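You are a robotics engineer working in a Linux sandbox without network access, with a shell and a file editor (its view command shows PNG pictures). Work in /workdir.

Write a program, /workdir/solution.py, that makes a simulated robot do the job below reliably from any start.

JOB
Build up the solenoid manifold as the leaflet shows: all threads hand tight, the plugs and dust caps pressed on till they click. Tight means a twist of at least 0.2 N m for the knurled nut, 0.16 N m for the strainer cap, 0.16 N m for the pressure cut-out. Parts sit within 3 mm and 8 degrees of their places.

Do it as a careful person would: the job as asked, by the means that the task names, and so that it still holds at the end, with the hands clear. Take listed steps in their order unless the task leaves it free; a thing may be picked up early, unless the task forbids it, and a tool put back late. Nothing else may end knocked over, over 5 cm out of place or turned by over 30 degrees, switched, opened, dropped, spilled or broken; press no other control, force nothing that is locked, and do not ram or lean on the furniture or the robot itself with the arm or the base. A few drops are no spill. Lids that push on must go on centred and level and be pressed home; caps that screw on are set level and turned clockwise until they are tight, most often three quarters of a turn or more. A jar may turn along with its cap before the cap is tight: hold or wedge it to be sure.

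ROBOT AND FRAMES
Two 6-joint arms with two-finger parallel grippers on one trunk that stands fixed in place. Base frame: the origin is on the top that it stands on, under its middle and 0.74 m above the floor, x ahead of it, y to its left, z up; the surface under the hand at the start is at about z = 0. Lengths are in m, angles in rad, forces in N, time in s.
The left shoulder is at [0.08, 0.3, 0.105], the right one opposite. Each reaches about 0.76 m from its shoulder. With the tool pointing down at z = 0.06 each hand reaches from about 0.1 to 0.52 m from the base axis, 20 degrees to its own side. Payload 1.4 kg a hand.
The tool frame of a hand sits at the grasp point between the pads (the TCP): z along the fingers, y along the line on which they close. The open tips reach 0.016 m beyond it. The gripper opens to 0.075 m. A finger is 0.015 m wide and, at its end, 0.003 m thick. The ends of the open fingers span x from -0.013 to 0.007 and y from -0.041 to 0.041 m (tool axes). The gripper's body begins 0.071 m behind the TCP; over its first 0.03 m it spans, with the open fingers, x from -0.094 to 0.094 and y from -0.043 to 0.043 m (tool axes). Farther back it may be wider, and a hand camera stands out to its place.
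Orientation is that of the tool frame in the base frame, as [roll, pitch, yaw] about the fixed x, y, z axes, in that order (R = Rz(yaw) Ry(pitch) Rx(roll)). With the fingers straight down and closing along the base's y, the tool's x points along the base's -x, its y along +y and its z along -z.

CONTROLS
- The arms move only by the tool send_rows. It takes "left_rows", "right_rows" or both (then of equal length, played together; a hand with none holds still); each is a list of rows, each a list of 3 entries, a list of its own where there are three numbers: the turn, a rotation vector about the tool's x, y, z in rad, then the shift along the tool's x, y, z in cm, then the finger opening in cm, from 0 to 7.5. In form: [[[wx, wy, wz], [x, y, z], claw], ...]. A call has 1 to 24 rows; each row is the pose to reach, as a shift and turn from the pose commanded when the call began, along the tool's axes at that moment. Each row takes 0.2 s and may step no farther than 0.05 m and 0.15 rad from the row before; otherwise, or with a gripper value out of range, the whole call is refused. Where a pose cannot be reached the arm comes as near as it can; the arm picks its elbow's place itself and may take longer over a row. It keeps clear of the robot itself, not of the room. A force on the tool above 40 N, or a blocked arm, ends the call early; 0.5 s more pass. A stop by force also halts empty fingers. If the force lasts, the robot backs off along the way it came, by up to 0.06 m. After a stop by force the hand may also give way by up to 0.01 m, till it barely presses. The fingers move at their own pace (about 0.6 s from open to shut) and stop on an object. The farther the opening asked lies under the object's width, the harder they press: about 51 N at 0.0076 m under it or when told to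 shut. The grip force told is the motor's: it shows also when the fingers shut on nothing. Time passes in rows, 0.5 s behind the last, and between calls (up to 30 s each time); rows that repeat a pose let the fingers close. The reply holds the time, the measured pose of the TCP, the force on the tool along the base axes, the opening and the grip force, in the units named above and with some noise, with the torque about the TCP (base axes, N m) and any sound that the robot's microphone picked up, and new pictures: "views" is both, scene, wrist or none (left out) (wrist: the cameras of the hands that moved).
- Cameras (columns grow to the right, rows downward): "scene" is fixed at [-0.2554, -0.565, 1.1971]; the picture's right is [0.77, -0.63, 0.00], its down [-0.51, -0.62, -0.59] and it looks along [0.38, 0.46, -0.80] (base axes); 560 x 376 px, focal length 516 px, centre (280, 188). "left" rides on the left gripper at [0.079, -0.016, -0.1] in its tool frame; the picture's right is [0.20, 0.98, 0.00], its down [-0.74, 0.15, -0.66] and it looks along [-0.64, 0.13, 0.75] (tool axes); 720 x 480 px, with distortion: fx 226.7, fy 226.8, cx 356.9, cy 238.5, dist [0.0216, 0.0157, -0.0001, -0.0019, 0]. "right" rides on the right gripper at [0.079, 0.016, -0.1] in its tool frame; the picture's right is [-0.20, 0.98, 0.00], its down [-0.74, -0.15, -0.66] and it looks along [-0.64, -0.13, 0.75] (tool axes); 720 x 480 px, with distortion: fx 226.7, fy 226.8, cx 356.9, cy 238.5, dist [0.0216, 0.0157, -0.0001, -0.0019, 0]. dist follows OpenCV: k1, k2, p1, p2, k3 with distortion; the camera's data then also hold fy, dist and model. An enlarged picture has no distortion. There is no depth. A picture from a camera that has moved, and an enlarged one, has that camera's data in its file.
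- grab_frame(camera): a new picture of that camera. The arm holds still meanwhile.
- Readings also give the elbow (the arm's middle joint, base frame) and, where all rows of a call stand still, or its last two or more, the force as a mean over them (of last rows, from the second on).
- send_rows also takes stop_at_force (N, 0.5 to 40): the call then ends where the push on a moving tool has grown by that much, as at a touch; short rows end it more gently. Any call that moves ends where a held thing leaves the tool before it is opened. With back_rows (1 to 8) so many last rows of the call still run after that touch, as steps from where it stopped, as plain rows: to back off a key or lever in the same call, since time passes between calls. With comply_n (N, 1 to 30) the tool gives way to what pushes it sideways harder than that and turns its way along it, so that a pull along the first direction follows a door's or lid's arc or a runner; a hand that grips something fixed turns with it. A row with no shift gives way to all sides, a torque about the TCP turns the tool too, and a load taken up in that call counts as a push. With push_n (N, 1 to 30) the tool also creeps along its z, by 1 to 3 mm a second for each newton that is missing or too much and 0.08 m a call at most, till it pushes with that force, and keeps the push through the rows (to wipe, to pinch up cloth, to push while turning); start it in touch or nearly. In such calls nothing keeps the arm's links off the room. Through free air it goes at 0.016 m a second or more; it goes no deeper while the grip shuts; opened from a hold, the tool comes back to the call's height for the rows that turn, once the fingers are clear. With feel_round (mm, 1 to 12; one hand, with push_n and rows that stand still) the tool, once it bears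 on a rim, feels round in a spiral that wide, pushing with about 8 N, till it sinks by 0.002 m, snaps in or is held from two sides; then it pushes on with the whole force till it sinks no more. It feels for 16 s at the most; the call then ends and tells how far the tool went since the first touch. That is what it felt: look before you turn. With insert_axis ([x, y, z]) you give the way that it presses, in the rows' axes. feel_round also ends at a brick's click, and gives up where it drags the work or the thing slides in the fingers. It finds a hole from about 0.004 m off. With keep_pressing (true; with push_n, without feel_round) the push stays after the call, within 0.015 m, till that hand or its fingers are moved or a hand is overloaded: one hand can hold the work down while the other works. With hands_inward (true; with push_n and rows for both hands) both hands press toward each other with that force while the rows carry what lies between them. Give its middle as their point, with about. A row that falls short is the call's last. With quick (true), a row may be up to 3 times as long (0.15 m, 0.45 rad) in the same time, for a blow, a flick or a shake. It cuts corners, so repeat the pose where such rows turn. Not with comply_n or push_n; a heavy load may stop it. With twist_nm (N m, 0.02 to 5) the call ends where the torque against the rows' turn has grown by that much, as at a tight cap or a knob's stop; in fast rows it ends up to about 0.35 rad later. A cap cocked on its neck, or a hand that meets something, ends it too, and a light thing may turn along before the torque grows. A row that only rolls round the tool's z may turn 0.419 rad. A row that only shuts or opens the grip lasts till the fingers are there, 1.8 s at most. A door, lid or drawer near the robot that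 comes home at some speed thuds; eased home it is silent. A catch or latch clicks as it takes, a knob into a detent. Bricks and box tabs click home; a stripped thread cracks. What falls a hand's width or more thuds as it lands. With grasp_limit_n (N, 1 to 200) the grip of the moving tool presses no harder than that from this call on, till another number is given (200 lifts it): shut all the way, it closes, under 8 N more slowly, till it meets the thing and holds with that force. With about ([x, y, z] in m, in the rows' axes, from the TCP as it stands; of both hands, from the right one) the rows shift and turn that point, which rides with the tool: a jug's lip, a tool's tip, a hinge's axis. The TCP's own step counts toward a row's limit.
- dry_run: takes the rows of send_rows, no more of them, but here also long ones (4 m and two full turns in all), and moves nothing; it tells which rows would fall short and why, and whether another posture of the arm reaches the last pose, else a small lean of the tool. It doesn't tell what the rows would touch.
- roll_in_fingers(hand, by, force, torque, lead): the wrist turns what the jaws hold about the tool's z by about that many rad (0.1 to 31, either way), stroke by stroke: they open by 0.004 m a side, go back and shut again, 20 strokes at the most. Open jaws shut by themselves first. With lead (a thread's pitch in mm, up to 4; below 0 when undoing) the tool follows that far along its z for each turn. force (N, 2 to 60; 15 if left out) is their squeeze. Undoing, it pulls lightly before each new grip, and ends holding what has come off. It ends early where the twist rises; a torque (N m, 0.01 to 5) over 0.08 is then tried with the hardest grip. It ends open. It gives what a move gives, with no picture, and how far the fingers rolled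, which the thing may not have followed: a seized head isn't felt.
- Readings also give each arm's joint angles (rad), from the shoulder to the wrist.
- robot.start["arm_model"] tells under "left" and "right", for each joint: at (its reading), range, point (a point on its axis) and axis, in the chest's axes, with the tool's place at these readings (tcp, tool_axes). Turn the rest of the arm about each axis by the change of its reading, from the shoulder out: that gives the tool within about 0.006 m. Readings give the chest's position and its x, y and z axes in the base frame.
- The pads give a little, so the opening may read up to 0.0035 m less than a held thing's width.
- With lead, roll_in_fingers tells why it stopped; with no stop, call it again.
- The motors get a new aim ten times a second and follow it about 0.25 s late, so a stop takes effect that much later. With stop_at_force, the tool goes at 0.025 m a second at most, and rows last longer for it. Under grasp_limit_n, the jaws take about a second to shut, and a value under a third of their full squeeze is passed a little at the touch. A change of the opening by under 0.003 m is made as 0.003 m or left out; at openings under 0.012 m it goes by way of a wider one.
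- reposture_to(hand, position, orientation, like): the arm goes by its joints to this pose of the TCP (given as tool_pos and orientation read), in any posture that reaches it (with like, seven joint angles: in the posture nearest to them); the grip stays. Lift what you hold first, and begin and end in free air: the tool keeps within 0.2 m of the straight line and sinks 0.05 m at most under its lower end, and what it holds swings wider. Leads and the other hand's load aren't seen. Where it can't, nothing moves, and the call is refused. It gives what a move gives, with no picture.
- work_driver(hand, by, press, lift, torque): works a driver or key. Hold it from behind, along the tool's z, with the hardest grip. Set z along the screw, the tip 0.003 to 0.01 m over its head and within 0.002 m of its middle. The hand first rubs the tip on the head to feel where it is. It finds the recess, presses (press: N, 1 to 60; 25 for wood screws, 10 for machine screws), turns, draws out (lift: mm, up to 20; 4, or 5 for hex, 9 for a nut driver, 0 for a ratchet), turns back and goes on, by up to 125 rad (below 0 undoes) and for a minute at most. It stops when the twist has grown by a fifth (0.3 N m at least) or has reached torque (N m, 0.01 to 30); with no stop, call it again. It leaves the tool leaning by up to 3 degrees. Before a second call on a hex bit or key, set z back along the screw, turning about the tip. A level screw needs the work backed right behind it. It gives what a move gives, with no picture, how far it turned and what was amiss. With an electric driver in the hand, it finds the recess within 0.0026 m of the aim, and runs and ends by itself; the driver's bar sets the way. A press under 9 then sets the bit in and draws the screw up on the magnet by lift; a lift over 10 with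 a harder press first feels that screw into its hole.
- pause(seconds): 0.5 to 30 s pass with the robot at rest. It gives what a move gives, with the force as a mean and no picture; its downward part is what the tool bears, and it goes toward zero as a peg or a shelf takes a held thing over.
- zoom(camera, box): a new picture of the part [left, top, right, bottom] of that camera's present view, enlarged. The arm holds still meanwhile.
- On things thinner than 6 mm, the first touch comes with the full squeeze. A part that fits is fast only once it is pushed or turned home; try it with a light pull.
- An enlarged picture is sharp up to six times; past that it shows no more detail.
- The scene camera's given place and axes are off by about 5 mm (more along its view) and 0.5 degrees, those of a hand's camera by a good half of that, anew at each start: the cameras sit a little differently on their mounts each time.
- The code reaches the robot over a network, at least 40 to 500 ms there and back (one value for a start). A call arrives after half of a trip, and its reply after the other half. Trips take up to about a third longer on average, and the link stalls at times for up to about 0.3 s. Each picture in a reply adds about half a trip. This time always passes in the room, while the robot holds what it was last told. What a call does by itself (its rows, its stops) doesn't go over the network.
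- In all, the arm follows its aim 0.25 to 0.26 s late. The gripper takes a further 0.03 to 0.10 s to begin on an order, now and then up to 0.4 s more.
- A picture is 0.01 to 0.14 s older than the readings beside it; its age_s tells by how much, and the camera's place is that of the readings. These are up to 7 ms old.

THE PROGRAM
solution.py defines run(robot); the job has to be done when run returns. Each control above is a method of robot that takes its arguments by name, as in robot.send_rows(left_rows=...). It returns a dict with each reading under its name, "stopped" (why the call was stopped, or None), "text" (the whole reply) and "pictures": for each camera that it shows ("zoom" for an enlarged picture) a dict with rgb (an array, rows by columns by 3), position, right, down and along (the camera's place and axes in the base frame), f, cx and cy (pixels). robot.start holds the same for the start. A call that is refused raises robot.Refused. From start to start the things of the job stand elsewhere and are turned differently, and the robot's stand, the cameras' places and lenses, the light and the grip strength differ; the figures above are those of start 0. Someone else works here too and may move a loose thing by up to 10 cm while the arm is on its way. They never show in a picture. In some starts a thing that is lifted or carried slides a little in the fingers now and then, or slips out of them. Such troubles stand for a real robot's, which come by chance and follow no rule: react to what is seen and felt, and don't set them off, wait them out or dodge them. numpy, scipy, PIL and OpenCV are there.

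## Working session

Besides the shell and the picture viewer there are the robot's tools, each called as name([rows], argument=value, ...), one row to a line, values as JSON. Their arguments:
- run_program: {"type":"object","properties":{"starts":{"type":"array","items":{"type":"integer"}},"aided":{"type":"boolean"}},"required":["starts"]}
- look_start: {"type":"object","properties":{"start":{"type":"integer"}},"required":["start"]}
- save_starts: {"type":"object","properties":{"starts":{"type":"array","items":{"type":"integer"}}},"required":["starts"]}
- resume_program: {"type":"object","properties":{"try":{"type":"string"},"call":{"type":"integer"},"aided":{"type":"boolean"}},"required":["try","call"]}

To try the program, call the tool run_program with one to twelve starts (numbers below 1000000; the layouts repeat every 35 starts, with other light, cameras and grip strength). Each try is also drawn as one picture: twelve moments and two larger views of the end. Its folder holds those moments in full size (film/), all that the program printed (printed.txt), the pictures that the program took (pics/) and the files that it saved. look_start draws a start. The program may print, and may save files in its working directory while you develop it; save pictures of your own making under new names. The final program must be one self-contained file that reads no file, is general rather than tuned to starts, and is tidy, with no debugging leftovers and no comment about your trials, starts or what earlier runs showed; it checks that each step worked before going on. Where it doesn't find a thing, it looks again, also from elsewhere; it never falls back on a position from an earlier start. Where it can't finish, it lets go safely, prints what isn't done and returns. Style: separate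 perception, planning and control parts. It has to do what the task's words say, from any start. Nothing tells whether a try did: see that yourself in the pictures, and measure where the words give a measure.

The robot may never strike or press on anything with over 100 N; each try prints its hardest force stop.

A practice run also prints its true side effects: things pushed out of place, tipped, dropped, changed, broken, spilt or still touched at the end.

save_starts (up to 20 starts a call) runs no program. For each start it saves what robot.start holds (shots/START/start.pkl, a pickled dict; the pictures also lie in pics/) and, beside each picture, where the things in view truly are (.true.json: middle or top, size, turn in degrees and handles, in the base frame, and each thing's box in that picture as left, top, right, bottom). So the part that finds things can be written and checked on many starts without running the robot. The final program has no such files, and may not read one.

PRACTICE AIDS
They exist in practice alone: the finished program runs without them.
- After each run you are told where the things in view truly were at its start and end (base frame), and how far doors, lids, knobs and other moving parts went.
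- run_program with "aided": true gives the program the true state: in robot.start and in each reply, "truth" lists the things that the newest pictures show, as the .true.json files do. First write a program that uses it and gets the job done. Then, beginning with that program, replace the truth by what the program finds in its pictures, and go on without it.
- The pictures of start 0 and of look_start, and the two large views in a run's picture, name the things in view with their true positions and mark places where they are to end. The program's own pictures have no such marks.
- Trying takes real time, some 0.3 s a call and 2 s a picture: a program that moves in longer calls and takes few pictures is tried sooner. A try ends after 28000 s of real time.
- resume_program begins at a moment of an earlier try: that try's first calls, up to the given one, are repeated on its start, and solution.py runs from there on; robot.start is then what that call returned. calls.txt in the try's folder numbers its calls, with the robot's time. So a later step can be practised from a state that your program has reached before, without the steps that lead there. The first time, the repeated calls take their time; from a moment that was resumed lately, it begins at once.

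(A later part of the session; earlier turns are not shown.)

```bash
cd /workdir && ls && wc -l src/* && cat build.sh && cat src/g_finder.py
```

```text
__pycache__
build.sh
dev
old
pics
runs
shots
solution.py
src
start0
tools
   222 src/a_geometry.py
   240 src/b_models.py
    79 src/c_kinematics.py
   257 src/d_vision.py
   136 src/e_belief.py
   298 src/f_world.py
   194 src/g_finder.py
   378 src/h_planning.py
     9 src/head.py
   285 src/i_control.py
   413 src/j_job.py
  2511 total
#!/bin/bash
# usage: build.sh [dev files...]  -> solution.py
cd /workdir
python3 - "$@" <<'P'
import sys,glob
parts=[open(f).read().strip('\n') for f in ['src/head.py']+sorted(glob.glob('src/[a-z]_*.py'))+sys.argv[1:]]
open('solution.py','w').write('\n\n\n'.join(parts).replace('Rotation\n\n\n# ===','Rotation\n\n# ===')+'\n')
P
python3 -m py_compile solution.py && wc -l solution.py
# =====================================================================================================================
# Perception: finding the parts
# =====================================================================================================================

CELL = 3 * MM
GRID = np.stack(np.meshgrid(np.arange(-0.15, 0.8, CELL), np.arange(-0.9, 0.9, CELL), indexing="ij"), -1)
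GRID = np.dstack([GRID, np.full(GRID.shape[:2], 12 * MM)])

# The merit is the area (square mm) whose colour a part explains, and the quality the share of its edges that is seen.
Sighting = collections.namedtuple("Sighting", "view kind frame flat merit quality fitted", defaults=[0, None])


class Finder:
    """Tells which part lies where, and keeps track of how much of the bench has been looked at."""

    def __init__(self, eyes):
        self.eyes, self.world = eyes, eyes.world
        self.unseen, self.disproved = np.ones(GRID.shape[:2], bool), []

    def restart(self):
        self.unseen[:] = True

    def spots(self, centre):
        """The middles of the stretches of bench that no picture has shown, large ones near a centre first."""
        world, points = self.world, GRID.reshape(-1, 3) + 8 * MM * Z
        local = apply(inv(world.frame(world.manifold)), points)
        free = clearances([*world.hulls(), *world.fixtures(), *world.standing()], points, np.zeros(len(points)), 0.01)
        likely = (free > 4 * MM) & (np.abs(local[:, :2] - (0, -0.03)) < (0.65, 0.35)).all(1)
        likely = np.float32(likely * np.exp(-np.linalg.norm(points - centre, axis=1) / 0.2)).reshape(GRID.shape[:2])
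        while (wide := cv2.erode(likely * self.unseen, np.ones((5, 5)))).any():
            spot = GRID.reshape(-1, 3)[(cv2.GaussianBlur(wide, (0, 0), 0.04 / CELL) * (wide > 0)).argmax()]
            yield spot
            self.unseen &= np.linalg.norm(GRID - spot, axis=-1) > 0.04

    def floors(self, points):
        """The height of what lies under each point: the bench, the manifold's plate or the holder."""
        local = apply(inv(self.world.frame(self.world.manifold)), points)
        return np.max([(solid.middle[2] + solid.half[2]) * (np.abs(local - solid.middle) < solid.half)[:, :2].all(1)
                       for solid in (MANIFOLD.solids[0], HOLDER.solids[0])], axis=0)

    def hovering(self, kind, frame):
        """How far a part in a pose would be over what lies under it."""
        corners = apply(frame, kind.hull.corners)
        return (corners[:, 2] - self.floors(0.85 * corners + 0.15 * corners.mean(0))).min()

    def crowded(self, points, without, within):
        """Whether any of the points is that near to something which a part could lean or lie on."""
        bodies = [*self.world.hulls(without=without), *self.world.fixtures()]
        return clearances(bodies, points, np.zeros(len(points)), within).min() < within

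    def blots(self, view):
        """Places in a view whose colour nothing known explains, each with the colours that are found there."""
        pixels = view.project(GRID)
        distance = np.linalg.norm(GRID - view.eye, axis=-1)
        inside = view.inside(pixels) & ((GRID - view.eye) @ view.camera[:3, 2] > 0.03)
        behind, depth = np.full(inside.shape, ANY), np.zeros(inside.shape)
        depth[inside], behind[inside], _ = cast([*self.world.bodies(), *view.robot], view.eye, view.rays(pixels[inside]))
        suits = np.zeros((ANY + 1, *inside.shape), np.float32)
        suits[:, inside] = view.suits(slice(None), pixels[inside])
        known = np.max([suits[c] * cv2.dilate(np.uint8(behind == c), np.ones((3, 3))) for c in np.unique(behind)], axis=0)
        clear = inside & (depth > distance - 0.01) & (view.f / distance > 450)
        self.unseen &= ~cv2.erode(np.uint8(clear), np.ones((5, 5))).astype(bool)
        colours = sorted({kind.colour for kind in KINDS})
        maps = np.array([cv2.GaussianBlur(suits[c] * (1 - known), (0, 0), 6 * MM / CELL) for c in colours])
        strength = maps.max(0)
        peaks = (strength == cv2.dilate(strength, np.ones((9, 9)))) & (strength > 0.15) & (depth > distance - 0.06)
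        peaks = sorted(map(tuple, np.argwhere(peaks)), key=lambda peak: -strength[peak])[:20]
        return [(GRID[peak], [c for c, level in zip(colours, maps) if level[peak] > 0.4 * strength[peak]])
                for peak in peaks]

    def guesses(self, view, place, kind, rests, levels, others, reach):
        """Sightings by colour alone, for ways of resting on levels near a place; the best first."""
        sightings = []
        for rest, level in itertools.product(rests, levels):
            centre = view.on_plane(view.project(place), level + apply(rest, kind.hull.middle)[2])[0]
            found = match(view, kind.shape, resting_frames(kind, (*centre[:2], level), [rest]), others, reach)[0]
            merit = found.gain * found.quality * (found.quality > 0.5 and found.shown > 0.45)
            sightings.append(Sighting(view, kind, found.frame, rests is kind.rests, merit))
        return sorted(sightings, key=lambda found: -found.merit)

    def judged(self, guess, without, perched):
        """A guess fitted to the edges, with less credit for a pose that is unusual or that the part could not keep."""
        view, kind, frame = guess[:3]
        spread = (resting_spread(frame, kind, 4 * MM, flat=guess.flat) + model_error(view, frame, kind.shape)
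                  + spread_of(1.5 * MM, 0.5 * DEG))
        centre = pose(apply(frame, kind.hull.middle))
        starts = [centre @ pose(turn=swing * DEG * Z) @ inv(centre) @ frame for swing in (0, -5, 5)]
        found = best_fit(view, Body(kind.shape, frame), self.world.bodies(without), spread, 12, 0.65, starts, 2)
        if guess.flat:
            swing = rotvec(found.frame @ inv(frame))[2]
            frame = pose(found.frame[:3, 3] * (1, 1, 0) + frame[2, 3] * Z, rot(swing * Z) @ frame[:3, :3])
        else:
            sight = unit(apply(found.frame, kind.hull.middle) - view.eye)
            frame = shifted(found.frame, -sight / sight[2] * (not perched) * self.hovering(kind, found.frame))
        usual = guess.flat and abs(frame[2, 2] - kind.rests[0][2, 2]) < 0.1 and abs(frame[2, 1]) < 0.1
        borne = perched or abs(self.hovering(kind, frame)) < 2 * MM
        core = apply(frame, 0.6 * kind.hull.corners + 0.4 * kind.hull.middle)
        doubts = (0.06 + 40 / guess.merit) * (not usual) + 0.15 * (not borne) + 0.3 * self.crowded(core, without, 0.1 * MM)
        return guess._replace(frame=frame, quality=(found.quality - doubts) * (found.count > 30), fitted=found.frame)

    def identify(self, view, place, kinds, reach, without=None, perched=False):
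        """The part that best explains the picture near a place; a perched one may lie on top of something."""
        others, levels = self.world.bodies(without), set(self.floors(place + 0.02 * np.array([X, Y, -X, -Y, 0 * Z])))
        levels |= {0.025, 0.04, 0.055} if perched and self.crowded(place[None], without, 0.03) else set()

        def best_of(guesses):
            return max((self.judged(guess, without, perched) for guess in guesses[:8] if guess.merit > 0.5 * guesses[0].merit),
                       key=lambda found: found.quality)

        guesses = max((self.guesses(view, place, kind, kind.rests, levels, others, max(reach, 0.8 * kind.shape.radius))
                       for kind in kinds), key=lambda guesses: guesses[0].merit)
        if guesses[0].merit < 60:
            return guesses[0]
        best = best_of(guesses)
        if best.quality < 0.55:
            corners = apply(best.frame, best.kind.hull.corners)
            guesses = self.guesses(view, corners.mean(0), best.kind, best.kind.leanings, [corners[:, 2].min()], others, reach)
            if guesses[0].merit > best.merit * 0.8:
                best = max(best, best_of(guesses), key=lambda found: found.quality)
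        return best

    def register(self, part, sighting):
        """Takes a sighting as a part's pose."""
        self.world.put(part, "bench", sighting.frame, resting_spread(sighting.frame, part.kind, flat=sighting.flat))
        if not self.eyes.measure_thing(sighting.view, part, 0.35, starts=[sighting.fitted]):
            part.parent = None
        return part.parent is not None

    def taken(self, place):
        return clearances(self.world.hulls(), place[None], np.zeros(1), 0.01)[0] < 5 * MM

    def detect(self, views, perched=False):
        """Looks for the missing parts in views that their cameras still have; the best explanations go first."""
        wanted, places, sightings = {part.kind.colour for part in self.world.missing()}, [], []
        for view in views:
            for place, colours in self.blots(view):
                passed = places + (self.disproved if view.name == "scene" else [])
                if (wanted.intersection(colours) and not self.taken(place)
                        and all(np.linalg.norm((place - other)[:2]) > 0.015 for other in passed)):
                    places.append(place)
                    near = view if view.scale(place) > 1500 else self.eyes.take(view.name, place, 0.2)
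                    kinds = [kind for kind in KINDS if kind.colour in colours]
                    sightings.append(self.identify(near, place, kinds, 0.018, perched=perched))
        for found in sorted(sightings, key=lambda found: -found.merit * found.quality):
            part = next((part for part in self.world.missing() if part.kind is found.kind), None)
            middle = apply(found.frame, found.kind.hull.middle)
            if found.merit > 70 and not self.taken(middle):
                if not (part and found.quality > (0.45 if perched else 0.55) and self.register(part, found)):
                    self.unseen |= np.linalg.norm((GRID - middle)[..., :2], axis=-1) < 0.03

    def confirm(self, view, part):
        """Finds a loose part afresh near where it is thought to be; one that is not there counts as missing."""
        middle, reach = self.world.middle(part), np.clip(self.eyes.doubt(view, part), 0.012, 0.03)
        perched = self.hovering(part.kind, self.world.frame(part)) > 0.01
        found = self.identify(view, middle, [part.kind], reach, part, perched)
        self.world.lose(part)
        if found.quality > 0.33 and self.register(part, found):
            return True
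        self.disproved.append(middle)
        return False

    def absent(self, view, part):
        """Whether a view plainly shows that a part is not where it is thought to be."""
        self.eyes.refresh(view)
        return presence(view, Body(part.shape, self.world.frame(part)), self.world.bodies(part)) < -0.2

    def check(self, view, part, **options):
        """Measures a part where it is thought to be and tells whether that worked; an absent one counts as missing."""
        if self.eyes.measure_thing(view, part, 0.45, **options):
            return True
        if self.absent(view, part):
            self.world.lose(part)
        return False

    def confirm_mounted(self, view, part):
        """Measures a part on its seat, or higher up where it may have stuck."""
        world, step = self.world, part.step
        self.eyes.measure_thing(view, world.manifold)
        if self.eyes.measure_thing(view, part, 0.45, retries=6):
            return True
        world.mount(part, step, 30 * MM)
        starts = [world.seat(step, height) for height in np.arange(step.seat, step.mouth + 5, 6)]
        if self.eyes.measure_thing(view, part, 0.55, starts=starts):
            return True
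        world.mount(part, step, 4 * MM)
        return False

    def confirm_held(self, view, part):
        """Measures how a part sits in the hand, also if it has slid there."""
        if self.eyes.measure_thing(view, part, 0.55):
            return True
        frame = self.world.belief.values[part]
        self.world.put(part, part.parent, frame, grip_spread(frame, 4 * MM, 8 * DEG))
        return self.eyes.measure_thing(view, part, 0.3, retries=8)
```

```bash
cd /workdir && cat src/d_vision.py
```

```text
# =====================================================================================================================
# Perception, one picture at a time: colours, rendering, and fitting a known shape to what is seen
# =====================================================================================================================


def colour_features(rgb):
    logs = np.log(rgb.astype(np.float32) + 8)
    return np.stack([logs[..., 0] - logs[..., 1], logs[..., 2] - logs[..., 1], logs.mean(-1)], -1)


@functools.cache
def colour_table():
    """For a grid of colours relative to the bench's wood, and last for glare, how plausible each class is, from 0 to 1."""
    grid = np.stack(np.meshgrid(*[np.linspace(-2, 2, 81)] * 3, indexing="ij"), -1).astype(np.float32)
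    density = np.zeros((ANY, *grid.shape[:3]), np.float32)
    for colour, modes in COLOUR_MODES.items():
        for share, mean, spread in modes:
            density[colour] += share / np.prod(spread) * (1 + (((grid - mean) / spread) ** 2).sum(-1) / 8) ** -5.5
    plausible = np.minimum(1, 1.5 * np.sqrt(density / np.maximum(density.max(0), 1e-3)))
    table = np.concatenate([plausible, np.ones((1, *grid.shape[:3]), np.float32)]).reshape(ANY + 1, -1)
    return np.c_[table, np.isin(range(ANY + 1), (LIGHT, STEEL, BRASS, COPPER, ANY))]


class View:
    """A picture without distortion, with its camera's pose and the parts of the robot that hide some of it."""

    def __init__(self, picture):
        self.rgb, self.f, self.centre = picture["rgb"], picture["f"], np.array([picture["cx"], picture["cy"]]) - 0.5
        axes = np.array([picture["right"], picture["down"], picture["along"]]).T
        self.camera = pose(picture["position"], Rotation.from_matrix(axes).as_matrix())
        self.size = np.array(self.rgb.shape[1::-1])
        self.tone = cv2.GaussianBlur(self.rgb.astype(np.float32), (0, 0), 0.7)
        self.robot, self.wood = [], np.array([0.24, -0.38, 4.9])

    @property
    def eye(self):
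        return self.camera[:3, 3]

    def weigh_wood(self, bodies, guess):
        """Takes the colour of the bare bench, against which all others are judged, from where no body hides it."""
        pixels = np.stack(np.meshgrid(*[np.linspace(8, size - 8, 30) for size in self.size]), -1).reshape(-1, 2)
        rays = self.rays(pixels)
        bare = (cast([*bodies, *self.robot], self.eye, rays)[1] == WOOD) & (rays[:, 2] < -0.1)
        features, self.wood = colour_features(self.tone[self.index(pixels[bare])]), guess
        for spread in (0.14, 0.1, 0.06, 0.04):
            weights = np.exp(-0.5 * (((features - self.wood) / [spread, 1.5 * spread, 0.4]) ** 2).sum(1))
            self.wood = (weights @ features + guess) / (weights.sum() + 1)

    def shades(self):
        """For each pixel, its column of the colour table."""
        cells = np.clip(np.rint((colour_features(self.tone) - self.wood + 2) * 20), 0, 80)
        return np.where((self.tone > (236, 236, 190)).all(-1), -1, cells @ [81 * 81, 81, 1]).astype(np.int32)

    def project(self, points):
        local = apply(inv(self.camera), points)
        return self.f * local[..., :2] / np.maximum(local[..., 2:], 1e-3) + self.centre

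    def scale(self, point):
        """Pixels to the metre at a point."""
        return self.f / max(apply(inv(self.camera), point)[2], 0.03)

    def rays(self, pixels):
        flat = (np.reshape(pixels, (-1, 2)) - self.centre) / self.f
        return unit(np.c_[flat, np.ones(len(flat))]) @ self.camera[:3, :3].T

    def on_plane(self, pixels, height):
        rays = self.rays(pixels)
        return self.eye + rays * (height - self.eye[2]) / np.minimum(rays[:, 2:], -1e-3)

    def inside(self, pixels, margin=3):
        return ((pixels >= margin) & (pixels < self.size - 1 - margin)).all(-1)

    def index(self, pixels):
        cells = np.clip(np.rint(pixels), 0, self.size - 1).astype(int)
        return cells[..., 1], cells[..., 0]

    def suits(self, colours, pixels):
        """How well the colours of pixels suit classes."""
        return colour_table()[colours, self.shades[self.index(pixels)]]


def cast(bodies, eye, rays, blank=WOOD):
    """For each unit ray the distance, the colour class and the normal of the nearest surface."""
    depth, normal = np.full(len(rays), 9.0), np.zeros((len(rays), 3))
    colour = np.where((rays[:, 2] > -0.05) & (blank == WOOD), ANY, blank)
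    for body in bodies:
        toward = body.middle - eye
        along = rays @ toward
        near = np.flatnonzero(toward @ toward - np.maximum(along, 0) ** 2 < body.shape.radius ** 2)
        local_eye, local_rays = apply(inv(body.frame), eye), rays[near] @ body.frame[:3, :3]
        for solid in body.shape.solids if len(near) else ():
            which, far, face = solid.hit(local_eye, local_rays)
            nearer = far < depth[near[which]]
            which = near[which[nearer]]
            depth[which], colour[which] = far[nearer], solid.colour
            normal[which] = solid.normals[face[nearer]] @ body.frame[:3, :3].T
    return depth, colour, normal


class Outline:
    """Points along the edges of a body that should show in a view, with the colours on their two sides."""

    def __init__(self, view, body, others, most=600):
        local_eye = apply(inv(body.frame), view.eye)
        ends = np.concatenate([solid.corners[solid.edges[solid.outline(local_eye)]]
                               for solid in body.shape.solids if solid.sharp])
        ends = ends[(apply(inv(view.camera) @ body.frame, ends)[..., 2] > 0.02).all(1)]
        tips = view.project(apply(body.frame, ends))
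        seen = ((tips.max(1) > 0) & (tips.min(1) < view.size)).all(1)
        ends, tips = ends[seen], tips[seen]
        lengths = np.linalg.norm(tips[:, 1] - tips[:, 0], axis=1)
        marks = np.arange(1, lengths.sum(), np.clip(lengths.sum() / (4 * most), 3, 8))
        edge = np.searchsorted(np.cumsum(lengths), marks)
        share = (np.cumsum(lengths)[edge] - marks) / lengths[edge]
        points = ends[edge, 1] + share[:, None] * (ends[edge, 0] - ends[edge, 1])
        pixels = view.project(apply(body.frame, points))
        across = unit(tips[edge, 1] - tips[edge, 0]) @ [[0, 1], [-1, 0]]
        rays = view.rays([pixels, pixels - 1.5 * across, pixels + 1.5 * across])
        depth, colour, normal = (a.reshape(3, len(points), *a.shape[1:])
                                 for a in cast([body, *others, *view.robot], view.eye, rays))
        folded = ((normal[1] * normal[2]).sum(1) < 0.85) & (colour[1] != DARK)
        shown = (view.inside(pixels, 5) & (depth[0] > np.linalg.norm(points - local_eye, axis=1) - 0.6 * MM)
                 & ((colour[1] != colour[2]) | folded))
        self.view, self.points, self.across, self.colours = view, points[shown], across[shown], colour[1:, shown]
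        self.pixels, self.weights = pixels[shown], np.where(colour[1] != colour[2], 1, 0.2)[shown]

    def strength(self, shifts):
        """Points by shifts: how much the picture looks like each edge that far from where it is expected."""
        view, across = self.view, self.across[:, None]
        pixels = self.pixels[:, None] + shifts
        before, after = (sum(cv2.remap(view.tone, (pixels + side * across + k * across @ [[0, 1], [-1, 0]])
                                       .astype(np.float32), None, cv2.INTER_LINEAR, borderMode=cv2.BORDER_REPLICATE)
                             for k in (-0.8, 0.8)) for side in (-1, 1))
        step = (after - before) / ((after + before) / 2 + 50)
        mean = step.mean(2)
        contrast = np.sqrt(mean ** 2 + 3 * ((step - mean[..., None]) ** 2).sum(2))
        suited = [0.25 + 0.75 * view.suits(colour[:, None], pixels + side * across)
                  for colour, side in zip(self.colours, (-2.5, 2.5))]
        return contrast, suited[0] * suited[1]

    def best_shift(self, reach):
        """The shift of the whole outline in the picture that suits it best, and how well."""
        steps = np.linspace(-reach, reach, 2 * int(min(reach / 2, 14)) + 1)
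        shifts = np.stack(np.meshgrid(steps, steps), -1).reshape(-1, 2)
        contrast, suited = self.strength(shifts)
        merit = (np.minimum(contrast / 0.15, 1) * suited).mean(0) * (1 - 0.1 * ((shifts / reach) ** 2).sum(1))
        return shifts[merit.argmax()], merit.max()

    def offsets(self, reach):
        """How far across each point the real edge lies, and how sure that is."""
        steps = np.arange(-reach - 1, reach + 2)
        contrast, suited = self.strength(steps[:, None] * self.across[:, None])
        left, middle, right = contrast[:, :-2], contrast[:, 1:-1], contrast[:, 2:]
        offset = steps[1:-1] + np.clip(0.5 * (right - left) / (2 * middle - right - left + 1e-9), -0.5, 0.5)
        peak = ((middle >= left) & (middle > right)) * suited[:, 1:-1]
        best = (peak * np.minimum(middle, 0.4) ** 0.7 * np.exp(-(offset / reach) ** 2)).argmax(1)
        rows = np.arange(len(best))
        return offset[rows, best], (np.minimum(1, middle / 0.15) * peak)[rows, best]

    def gradient(self, frame):
        """How far each point moves across its edge in the picture for a step of the body's frame."""
        view, world = self.view, apply(frame, self.points)
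        local = apply(inv(view.camera), world)
        slope = np.c_[self.across, -(self.across * local[:, :2]).sum(1) / local[:, 2]] * view.f / local[:, 2:]
        slope = slope @ view.camera[:3, :3].T
        return np.c_[slope, np.cross(world - frame[:3, 3], slope)]


Fit = collections.namedtuple("Fit", "frame quality information count")


def fit(view, body, others, spread, reach, start=None):
    """The pose that suits a body's edges best, given the covariance of its present one and a search width (px)."""
    prior, frame = np.linalg.inv(spread), body.frame if start is None else start
    result = Fit(frame, 0.0, np.zeros((6, 6)), 0)
    for width in ([reach, 10] if reach > 12 else [reach] if reach > 6 else []) + [6, 4, 3, 3]:
        outline = Outline(view, Body(body.shape, frame), others)
        if len(outline.points) < 12:
            return result
        if width > 6:
            offset, sure = outline.across @ outline.best_shift(width)[0], np.ones(len(outline.points))
        else:
            offset, sure = outline.offsets(width)
        slope, step = outline.gradient(frame), np.zeros(6)
        worth = min(0.5, 60 / len(offset)) / max(1, width / 3) ** 2
        for _ in range(6):
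            weights = worth * sure / (1 + ((offset - slope @ step) / max(1, width / 3) / (1 + 99 * (width > 6))) ** 2) ** 2
            information = slope.T @ (slope * weights[:, None])
            step = np.linalg.solve(information + prior, slope.T @ (weights * offset) - prior @ difference(frame, body.frame))
        frame = nudged(frame, step)
        quality = np.average(sure * (np.abs(offset - slope @ step) < 1.3), weights=outline.weights)
        result = Fit(frame, quality, information, len(offset))
    return result


def best_fit(view, body, others, spread, reach, enough, starts=(None,), retries=0):
    """The best of the fits from some starts, and from random ones as long as none is of enough quality."""
    fits = [fit(view, body, others, spread, reach if start is None else 10, start) for start in starts]
    while retries and max(found.quality for found in fits) < enough:
        start = nudged(body.frame, np.linalg.cholesky(spread) @ RANDOM.normal(size=6))
        fits.append(fit(view, body, others, spread, reach, start))
        retries -= 1
    best = max(fits, key=lambda found: found.quality * min(found.count, 60))
    return fit(view, body, others, spread, 6, best.frame)


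Match = collections.namedtuple("Match", "frame gain quality shown")


def match(view, shape, frames, others, reach):
    """Renders poses of a shape and slides them over the picture by up to reach (m); gives the best of each.

    The gain is the area (square mm) that the shape explains better than the other bodies and the bench do."""
    middle = apply(frames[0], shape.middle)
    cell, half = shape.radius / 17, 21
    slide, pitch = int(reach / cell) + 1, cell * view.scale(middle)
    steps = np.arange(-half - slide, half + slide + 1) * pitch
    pixels = view.project(middle) + np.stack(np.meshgrid(steps, steps), -1)
    depth, behind, _ = cast([*others, *view.robot], view.eye, view.rays(pixels))
    depth, behind = depth.reshape(pixels.shape[:2]), behind.reshape(pixels.shape[:2])
    shown = view.inside(pixels) & (depth > np.linalg.norm(middle - view.eye) - min(shape.radius, 0.03))
    suits = sum(view.suits(slice(None), pixels + pitch * np.array(corner))
                for corner in itertools.product((-0.25, 0.25), repeat=2)) / 4
    square = np.ones((3, 3), np.uint8)
    known = np.max([suits[c] * cv2.dilate(np.uint8(behind == c), square) for c in np.unique(behind)], axis=0)
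    rays = view.rays(pixels[slide:-slide, slide:-slide])
    drawn = np.array([cast([Body(shape, frame)], view.eye, rays, blank=-1)[1] for frame in frames])
    inner = drawn >= 0
    rim = np.array([cv2.dilate(np.uint8(mask).reshape(2 * half + 1, -1), square, iterations=3).ravel()
                    for mask in inner]) & ~inner

    def total(values, masks):
        windows = np.lib.stride_tricks.sliding_window_view(np.float32(values * shown), (2 * half + 1,) * 2)
        return windows.reshape(-1, masks.shape[1]) @ np.float32(masks.T)

    agreed = sum(total(suits[c], drawn == c) for c in np.unique(drawn[inner]))
    area, stray = total(1, inner), total(1 - known, rim)
    gain = (agreed - total(known, inner) - 0.5 * stray) * (cell / MM) ** 2
    quality = np.minimum(agreed / (area + 1), 1 - stray / (total(1, rim) + 1))
    matches = []
    for k, best in enumerate(gain.argmax(0)):
        centre = apply(frames[k], shape.middle)
        shift = (np.array(divmod(best, 2 * slide + 1))[::-1] - slide) * pitch
        moved = shifted(frames[k], view.on_plane(view.project(centre) + shift, centre[2])[0] - centre)
        matches.append(Match(moved, gain[best, k], quality[best, k], area[best, k] / (inner[k].sum() + 1)))
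    return sorted(matches, key=lambda found: -found.gain)


def presence(view, body, others):
    """From -1 to 1: how much better the picture's colours suit the scene with a body than without it."""
    steps = np.linspace(-1, 1, 41) * body.shape.radius * view.scale(body.middle)
    pixels = view.project(body.middle) + np.stack(np.meshgrid(steps, steps), -1).reshape(-1, 2)
    pixels = pixels[view.inside(pixels)]
    there, gone = (cast([*bodies, *others, *view.robot], view.eye, view.rays(pixels))[1] for bodies in ([body], []))
    telling = (there != gone) & (there != ANY) & (gone != ANY)
    return (view.suits(there, pixels) - view.suits(gone, pixels))[telling].sum() / (telling.sum() + 60)
```

```bash
cd /workdir && cat src/head.py src/b_models.py
```

```text
import collections
import contextlib
import functools
import itertools

import cv2
import numpy as np
from scipy.spatial.transform import Rotation

# =====================================================================================================================
# Models: the parts, the fixtures and the robot, with sizes in millimetres
# =====================================================================================================================

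WOOD, DARK, SLATE, LIGHT, STEEL, BRASS, COPPER, RED, GREEN, BLUE, ANY = range(11)

# Share, mean and spread of (log red/green, log blue/green, log brightness), relative to the bench's wood.
COLOUR_MODES = {
    WOOD: [(0.9, (0, 0, -0.05), (0.04, 0.06, 0.22)), (0.1, (-0.02, 0.03, -0.5), (0.04, 0.07, 0.25))],
    DARK: [(0.8, (-0.15, 0.27, -1.2), (0.06, 0.08, 0.45)), (0.2, (-0.05, 0.12, -1.7), (0.1, 0.12, 0.4))],
    SLATE: [(1, (-0.14, 0.27, -0.75), (0.06, 0.08, 0.35))],
    LIGHT: [(0.6, (-0.17, 0.26, 0.2), (0.05, 0.07, 0.25)), (0.4, (-0.14, 0.23, -0.5), (0.06, 0.08, 0.35))],
    STEEL: [(0.7, (0, 0.04, -0.55), (0.07, 0.12, 0.35)), (0.3, (-0.16, 0.27, 0), (0.05, 0.07, 0.4))],
    BRASS: [(0.9, (0.1, -0.65, -0.7), (0.12, 0.22, 0.55)), (0.1, (-0.21, -0.15, 0.35), (0.05, 0.22, 0.2))],
    COPPER: [(1, (0.38, -0.18, -0.5), (0.2, 0.17, 0.45))],
    RED: [(1, (1.1, 0.2, -0.85), (0.24, 0.13, 0.45))],
    GREEN: [(1, (-0.9, -0.28, -1.0), (0.3, 0.18, 0.5))],
    BLUE: [(1, (-0.62, 0.85, -0.65), (0.18, 0.16, 0.5))],
}

TOOL_DOWN = np.diag([-1.0, 1.0, -1.0])
TIP = 16 * MM
WIDEST = 75 * MM

# A grip closes through a point at a height on the part's axis (or aside from it), with the finger tips a depth beyond
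# that point, which lies a lead ahead of their middle. Its turns (degrees) take the part's y axis to the line of closing.
ALONG_X, ALONG_Y, ALONG_Z = (90 * Z, 270 * Z), (0 * Z, 180 * Z), (90 * X, 270 * X)
Grip = collections.namedtuple("Grip", "width height depth turns cost aside lead", defaults=[ALONG_Y[:1], 0, 0, 0])
Grasp = collections.namedtuple("Grasp", "frame width cost")


class Kind:
    """A kind of part, standing on its origin: its looks, hull, sides to rest on, grasps and squeeze (N) for carrying."""

    def __init__(self, name, solids, hull, ups, grips, squeeze, turned=True):
        self.name, self.shape, self.hull, self.squeeze = name, Shape(solids), Shape(hull), squeeze
        self.turned, self.height = turned, self.hull.corners[:, 2].max()
        self.colour = max(solids, key=lambda solid: solid.half.prod()).colour
        self.rests = [self.resting(up) for up in ups]
        slants = np.arange(15, 180 if np.min(ups, axis=0)[2] < 0 else 90, 30) * DEG
        self.leanings = [self.resting(rot(yaw * Z) @ rot(slant * Y) @ Z) for slant in slants
                         for yaw in np.arange(0, 6, 9 if turned else 0.52 / np.sin(slant))]
        self.grasps = [Grasp(pose(np.array([0, grip.aside, grip.height]) * MM, turn * DEG)
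                             @ pose(turn=rot(pitch * DEG * Y) @ TOOL_DOWN)
                             @ pose((-grip.lead * MM, 0, grip.depth * MM - TIP)), grip.width * MM, grip.cost)
                       for grip in grips for turn in grip.turns for pitch in np.arange(-180, 180, 7.5)]
        # The turns about its axis that leave the part as it is.
        self.spins = np.array([pose(turn=spin * DEG * Z) for spin in range(0, 360, 15 if turned else 360)])

    def resting(self, up):
        """The pose in which the part, with one of its directions up, touches the bench over the origin."""
        turn = rot(np.pi * X if up[2] < -0.99 else turn_between(up, Z))
        return pose(-(self.hull.corners @ turn[2]).min() * Z - (turn @ self.hull.middle) * (1, 1, 0), turn)


def coil_solids(colour):
    walls = [((-13.3, -11), (-10.3, 10.3)), ((11, 13.3), (-10.3, 10.3)), ((-13.3, 13.3), (8.1, 10.3)),
             ((-13.3, 13.3), (-10.3, -8.1))]
    return [block((-19, 19), (-19, 19), (0, 40), colour), rod(12.6, 39, 40.05, LIGHT), rod(7.1, 39, 40.1, ANY),
            block((-14.3, 14.3), (-19.05, 0), (25.5, 36), LIGHT), block((-13.4, 13.4), (-52, -19), (0.4, 10.4), colour),
            *[block(xs, ys, (10.4, 20.8), DARK, at=(0, -39, 0)) for xs, ys in walls]]


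def coil_kind(name, colour):
    hull = [block((-19, 19), (-19, 19), (0, 40), ANY), block((-13.4, 13.4), (-52, -19), (0.4, 20.8), ANY)]
    return Kind(name, coil_solids(colour), hull, [Z, X, -X, -Y, -Z],
                [Grip(38, 19, 7, ALONG_X), Grip(38, 31, 6, ALONG_Y, 0.3), Grip(38, 31, 5, ALONG_X, 0.6)], 30, turned=False)


def dust_cap_kind(name, colour):
    return Kind(name, [lathe([(10.8, 0), (10.8, 13.9), (9.9, 16)], colour), rod(7.7, -0.05, 1, ANY)],
                [rod(10.8, 0, 16, ANY, sides=12)], [Z, X, -Z],
                [Grip(21.6, 9, 5), *[Grip(21.6, height, 2.5, cost=1, lead=2.5) for height in (5, 11)]], 35)


RING = Kind("seal ring", tube(8, 12, 0, 8, DARK), [rod(11.6, 0, 8, ANY, sides=12)], [Z, X],
            [Grip(23, 4, 2.5), Grip(23, 3.5, 0.3, cost=0.4, lead=3.5)], 1.5)
NUT = Kind("knurled nut", [lathe([(13.2, 4), (14, 4.7), (14, 14.9), (12.75, 16)], BRASS), rod(9, 0, 4, BRASS),
                           rod(6.1, -0.05, 16.05, ANY)],
           [rod(9, 0, 4, ANY, sides=12), rod(13.6, 4, 16, ANY, sides=12)], [Z, X, -Z],
           [Grip(27, 10.5, 3.5), Grip(27, 8.5, 3, cost=1)], 25)
STRAINER_CAP = Kind("strainer cap", [lathe([(17.75, 0), (17.75, 24.7), (15.9, 27)], BRASS), rod(13, -0.05, 1, ANY)],
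                    [rod(17.75, 0, 27, ANY, sides=12)], [Z, X, -Z], [Grip(35.5, 17, 7), Grip(35.5, 9, 6, cost=1)], 30)
STRAINER = Kind("mesh strainer", [rod(9.85, 0, 41.9, STEEL), rod(10, 41.9, 48, STEEL), rod(10, 48, 48.02, LIGHT),
                                  rod(7.6, 47, 48.05, DARK)],
                [rod(10, 0, 48, ANY, sides=12)], [Z, X], [Grip(20, 39, 6), Grip(20, 30, 5, cost=0.3)], 10)
CUT_OUT = Kind("pressure cut-out",
               [rod(8.6, 0, 10.3, BRASS, sharp=False), lathe([(10.8, 10.3), (13.2, 11.9), (13.2, 18.6)], STEEL),
                rod(13.5, 18.6, 22.5, RED), lathe([(14, 22.5), (14, 43.5), (12.2, 45)], LIGHT), rod(7.7, 45, 46, DARK)],
               [rod(9, 0, 10.3, ANY, sides=12), rod(13.2, 10.3, 46, ANY, sides=12)], [X, Z, -Z],
               [Grip(26.5, 32, 6), Grip(26.5, 26, 4, cost=1), Grip(46, 23, 5, ALONG_Z, 1)], 25)
PLUG = Kind("coil plug",
            [block((-9.3, 9.3), (-6.85, 6.85), (0, 9.3), DARK), block((-12.5, 12.5), (-12.5, 12.5), (9.3, 36), LIGHT, 2.5),
             rod(7.4, 12.5, 18.5, LIGHT, at=(0, 0, 22.9), axis=-Y, sides=6),
             lathe([(6.75, 18.5), (6.75, 25.2), (5.8, 25.9)], DARK, at=(0, 0, 22.9), axis=-Y)],
            [block((-9.3, 9.3), (-6.85, 6.85), (0, 9.3), ANY), block((-12.5, 12.5), (-12.5, 12.5), (9.3, 36), ANY),
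             rod(7.4, 12.5, 25.9, ANY, at=(0, 0, 22.9), axis=-Y, sides=8)], [X, -X, Z, -Y, -Z],
            [Grip(25, 25, 6, ALONG_X), Grip(38.4, 22.9, 6, ALONG_Y, 0.3, -6.7), Grip(36, 18, 4, ALONG_Z, 0.3),
             Grip(25, 18, 5, ALONG_X, 1)], 30, turned=False)
RED_CAP, BLUE_CAP = dust_cap_kind("red dust cap", RED), dust_cap_kind("blue dust cap", BLUE)
BLUE_COIL, GREEN_COIL = coil_kind("blue coil", BLUE), coil_kind("green coil", GREEN)
RED_COIL = coil_kind("red coil", RED)

POSTS = (-72, 0, 72)
HOUSING, NIPPLE, STUB = -148, 148, 61.9


def manifold_solids():
    """The manifold about the bench under its middle post; x runs from the housing to the nipple, y to the back."""
    solids = [block((-184, 184), (-29.1, 84.1), (0, 8), SLATE), rod(7, HOUSING, NIPPLE, COPPER, at=(0, 0, 28.6), axis=X),
              block((-45.3, 45.3), (-24.9, -12.3), (8, 8.1), LIGHT)]
    for x in POSTS:
        at, branch = (x, 0, 0), (x, 0, 28.6)
        solids += [block((-17, 17), (-16, 16), (15.5, 40), BRASS, 3, at=at),
                   rod(13.7, 40, 48.1, BRASS, at=at, sides=6, phase=np.pi / 6), rod(7, 48.1, 94.3, STEEL, at=at),
                   lathe([(5.8, 94.3), (5.8, 103), (5.2, 105.4)], STEEL, at=at),
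                   block((-13.25, 13.25), (19.8, 22.7), (35.4, 71.2), STEEL, at=at),
                   rod(5.75, 0, 65.75, COPPER, at=branch, axis=Y), rod(6.7, 65.75, 77.2, BRASS, at=branch, axis=Y)]
    housing, nipple = (HOUSING, 0, 0), (NIPPLE, 0, 0)
    solids += [rod(14.55, 8, 72.7, BRASS, at=housing), rod(12.8, 72.7, 85.7, BRASS, at=housing),
               rod(10.7, 84.7, 85.75, ANY, at=housing), rod(11.2, 17.3, 44, BRASS, at=nipple, sides=6),
               rod(4, 44, 56.7, COPPER, at=nipple), rod(7.1, 56.7, 62.7, BRASS, at=nipple, sides=6),
               lathe([(5.4, 62.7), (5.4, 71.3), (3.6, 73.7)], BRASS, at=nipple)]
    for x, side, colour in ((HOUSING, -1, RED), (NIPPLE, 1, BLUE)):
        solids += [rod(7.4, 0, STUB - 8, COPPER, at=(x, 0, 28.6), axis=Y), rod(7.4, 36.6, 65.1, COPPER, at=(x, STUB, 0)),
                   rod(6.5, 64.1, 65.15, ANY, at=(x, STUB, 0)),
                   rod(7.4, -8, 8, COPPER, at=(x, STUB - 5, 33.6), axis=unit(Y + Z), sharp=False),
                   block((x - 14.2, x + 14.2), (47.1, 77), (8, 8.1), colour),
                   block((-7.4, 7.4), (-14.2, 14.2), (8, 34.5), COPPER, at=(110 * side, 0, 0)),
                   *[rod(4.7, 8, 13, STEEL, at=(110 * side, y, 0), sides=6) for y in (-17.1, 70.4)]]
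    return solids


MANIFOLD = Shape(manifold_solids())

# A part's place on the manifold (on a coil, if it has a base), how it goes on, the heights of its foot where it meets
# its seat, where it comes to rest without force and where it ends, and the turn (rad) that takes a thread home.
Step = collections.namedtuple("Step", "kind place method mouth rest seat turn base", defaults=[0, None])
COIL_STEPS = [Step(kind, (x, 0), "slide", 105.5, 56, 56) for kind, x in zip((BLUE_COIL, GREEN_COIL, RED_COIL), POSTS)]
STEPS = [Step(STRAINER, (HOUSING, 0), "slide", 86, 58, 52),
         Step(RED_CAP, (HOUSING, STUB), "press", 65.5, 57, 56), Step(BLUE_CAP, (NIPPLE, STUB), "press", 65.5, 57, 56),
         Step(STRAINER_CAP, (HOUSING, 0), "screw", 86, 83, 78.3, 16), Step(CUT_OUT, (NIPPLE, 0), "screw", 74, 71, 65, 22),
         *[Step(RING, (x, 0), "slide", 105.5, 62, 48.1) for x in POSTS], *COIL_STEPS,
         *[Step(NUT, (x, 0), "screw", 105.5, 102, 96, 39) for x in POSTS],
         *[Step(PLUG, (0, -39), "press", 77, 75, 69, base=coil) for coil in COIL_STEPS]]

# What stands at a fixed place beside the manifold: the plug holder, the cans, the rail, and the floor round the bench.
HOLDER = Shape([block((-95, 95), (-22, 22), (0, 13), WOOD, at=(319, -26, 0)),
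                *[block((-14.5, 14.5), (-13, 13), (13, 21), WOOD, at=(319 + x, -26, 0)) for x in (-64, 0, 64)]])
BACKGROUND = Shape([rod(50, 0, 260, ANY, at=(-505, 323, 0), sides=8), rod(50, 0, 260, ANY, at=(-610, 332, 0), sides=8),
                    block((-1500, 1500), (385, 1500), (0, 60), ANY), block((-1500, 1500), (440, 1500), (0, 300), ANY)])
FLOOR = Shape([block((-2500, -680), (-1500, 400), (-1, 0), ANY), block((680, 2500), (-1500, 400), (-1, 0), ANY),
               block((-700, 700), (-1500, -395), (-1, 0), ANY)])


def leaflet_shape(half_width, ahead, foot):
    """The leaning board about the middle of its lower edge, and the foot behind it."""
    board = [block((-half_width, half_width), (-ahead, 2), (0, 299 + ahead), LIGHT),
             block((-200, 200), (-0.1, 0), (10, 287), ANY, sharp=False)]
    return Shape([*[solid.moved(pose(4 * MM * Z, -30.5 * DEG * X)) for solid in board],
                  block((-half_width, half_width), (20, 190), (0, foot), ANY, sharp=False)])


LEAFLET, LEAFLET_HULL, LEAFLET_ROOM = leaflet_shape(211, 0, 2), leaflet_shape(217, 4, 25), leaflet_shape(320, 30, 25)
LEAFLET_PLACE = pose((0.03, 0.183, 0))

# Where the manifold and the leaflet may stand before the robot, as long as they have not been found.
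UNEXPLORED = Shape([block((200, 900), (-600, 600), (0, 106), ANY), block((520, 900), (-600, 600), (0, 300), ANY)])


def capsule(start, end, radius):
    """A solid round a line between two points."""
    start, line = np.array(start, float), np.subtract(end, start)
    length = np.linalg.norm(line)
    return lathe([(0.6 * radius, -radius), (radius, -0.4 * radius), (radius, length + 0.4 * radius),
                  (0.6 * radius, length + radius)], ANY, at=start, axis=line / length, sides=10)


def beads(start, end, radius):
    """Spheres (x, y, z, radius in metres) along a line between two points."""
    count = 2 + int(np.linalg.norm(np.subtract(end, start)) / max(1.1 * radius, 5))
    return np.c_[np.linspace(start, end, count), np.full(count, radius)] * MM


MAST = Shape([rod(57, 0, 45, ANY, sides=12), capsule((0, 0, 40), (0, 0, 65), 41), capsule((-2, 0, 77), (-158, 0, 535), 24),
              capsule((-158, 0, 535), (-157, 0, 675), 30), capsule((-122, -38, 665), (-122, 38, 665), 38)])
PEDESTAL = Shape([rod(47, 0, 130, ANY, sides=12)])
FOOT_PLATE = Shape([block((-42, 42), (-104, 104), (0, 2), ANY)])

# The zone round each foot from which the robot itself holds back these spheres on a hand.
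GUARDED = Shape([block((-96, 36), (-110, 110), (0, 60), ANY), rod(60, 0, 160, ANY, sides=12)])
GUARDED_BEADS = np.concatenate([beads((83, 0, -108), (85, 0, -114), 20),
                                *[beads((x, 50 * side, -60), (-5, 28 * side, 0), 18) for x in (-70, -5) for side in (-1, 1)]])

# Capsules on each moving link, in the upright posture and about the turntable's axis.
LIMBS = {1: [((20, 0, 105), (20, 0, 369), 40), ((20, -12, 369), (20, 12, 369), 46)],
         2: [((20, 0, 369), (-40, 0, 420), 46), ((-40, 0, 420), (-40, 0, 614), 38)],
         3: [((-40, -12, 614), (-40, 12, 614), 38), ((-60, 0, 630), (-95, 0, 688), 36)],
         4: [((-40, 0, 680), (-40, 0, 740), 33)]}
LIMB_SHAPES = {link: Shape([capsule(*limb) for limb in limbs]) for link, limbs in LIMBS.items()}
LIMB_BEADS = {link: np.concatenate([beads(*limb) for limb in limbs]) for link, limbs in LIMBS.items()}
LIMB_BEADS[1] = LIMB_BEADS[1][LIMB_BEADS[1][:, 2] > 0.2]

# A finger in the tool's frame, level by level: z, its back's x, and its inner and outer y beyond half the opening.
FINGER = [(15.8, -4.4, 0, 2.7), (2.6, -15.9, 0, 5.3), (-10.3, -26.9, 0.7, 7.2), (-35.6, -51, 2.4, 17.9),
          (-52.4, -75, 4.1, 25.7)]
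FINGER_FRONT = 6.3
PALM = Shape([block((-100, 8), (-66, 66), (-90, -50), ANY)])
HAND = Shape([*PALM.solids, capsule((-44, 0, -100), (-44, 0, -130), 32), block((0, 97), (-30, 30), (-126, -95), ANY)])


@functools.lru_cache(64)
def finger_shape(gap):
    """Both fingers at an opening in millimetres."""
    solids = []
    for side in (-1, 1):
        rings = np.array([[(x, side * (gap / 2 + y), z) for x, y in
                           ((FINGER_FRONT, inner), (FINGER_FRONT, outer), (back, outer), (back, inner))]
                          for z, back, inner, outer in FINGER]) * MM
        solids += [Solid(rings[k:k + 2], DARK) for k in range(len(rings) - 1)]
    return Shape(solids)


@functools.lru_cache(64)
def hand_beads(gap, camera_y):
    """Spheres that fill the gripper and its camera in the tool's frame, at an opening in millimetres."""
    levels = np.array(FINGER[::-1])
    spheres = []
    for z in (14.4, 10.5, 6, 1, -5, -12, -20, -29, -39, -50):
        back, inner, outer = (np.interp(z, levels[:, 0], levels[:, k]) for k in (1, 2, 3))
        radius, back = (outer - inner) / 2, back - 2.5
        for y in (gap / 2 + inner + radius) * np.array([-1, 1]):
            spheres.append(beads((FINGER_FRONT + 1 - radius, y, z), (back + radius, y, z), radius))
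    spheres += [beads((-85, y, -76), (-8, y, -76), 16) for y in (-28, 0, 28)]
    spheres += [beads((-92, -36, z), (-92, 36, z), 8) for z in (-62, -100)]
    spheres += [beads((-44, 0, -95), (-44, 0, -125), 31), beads((-10, camera_y, -100), (70, camera_y, -112), 9),
                beads((83, camera_y, -108), (85, camera_y, -114), 18)]
    spheres = np.concatenate(spheres)
    spheres[:, 3] += 0.012 * np.linalg.norm(spheres[:, :3] - TIP * Z, axis=1) * (spheres[:, 2] < 0)
    return spheres
```

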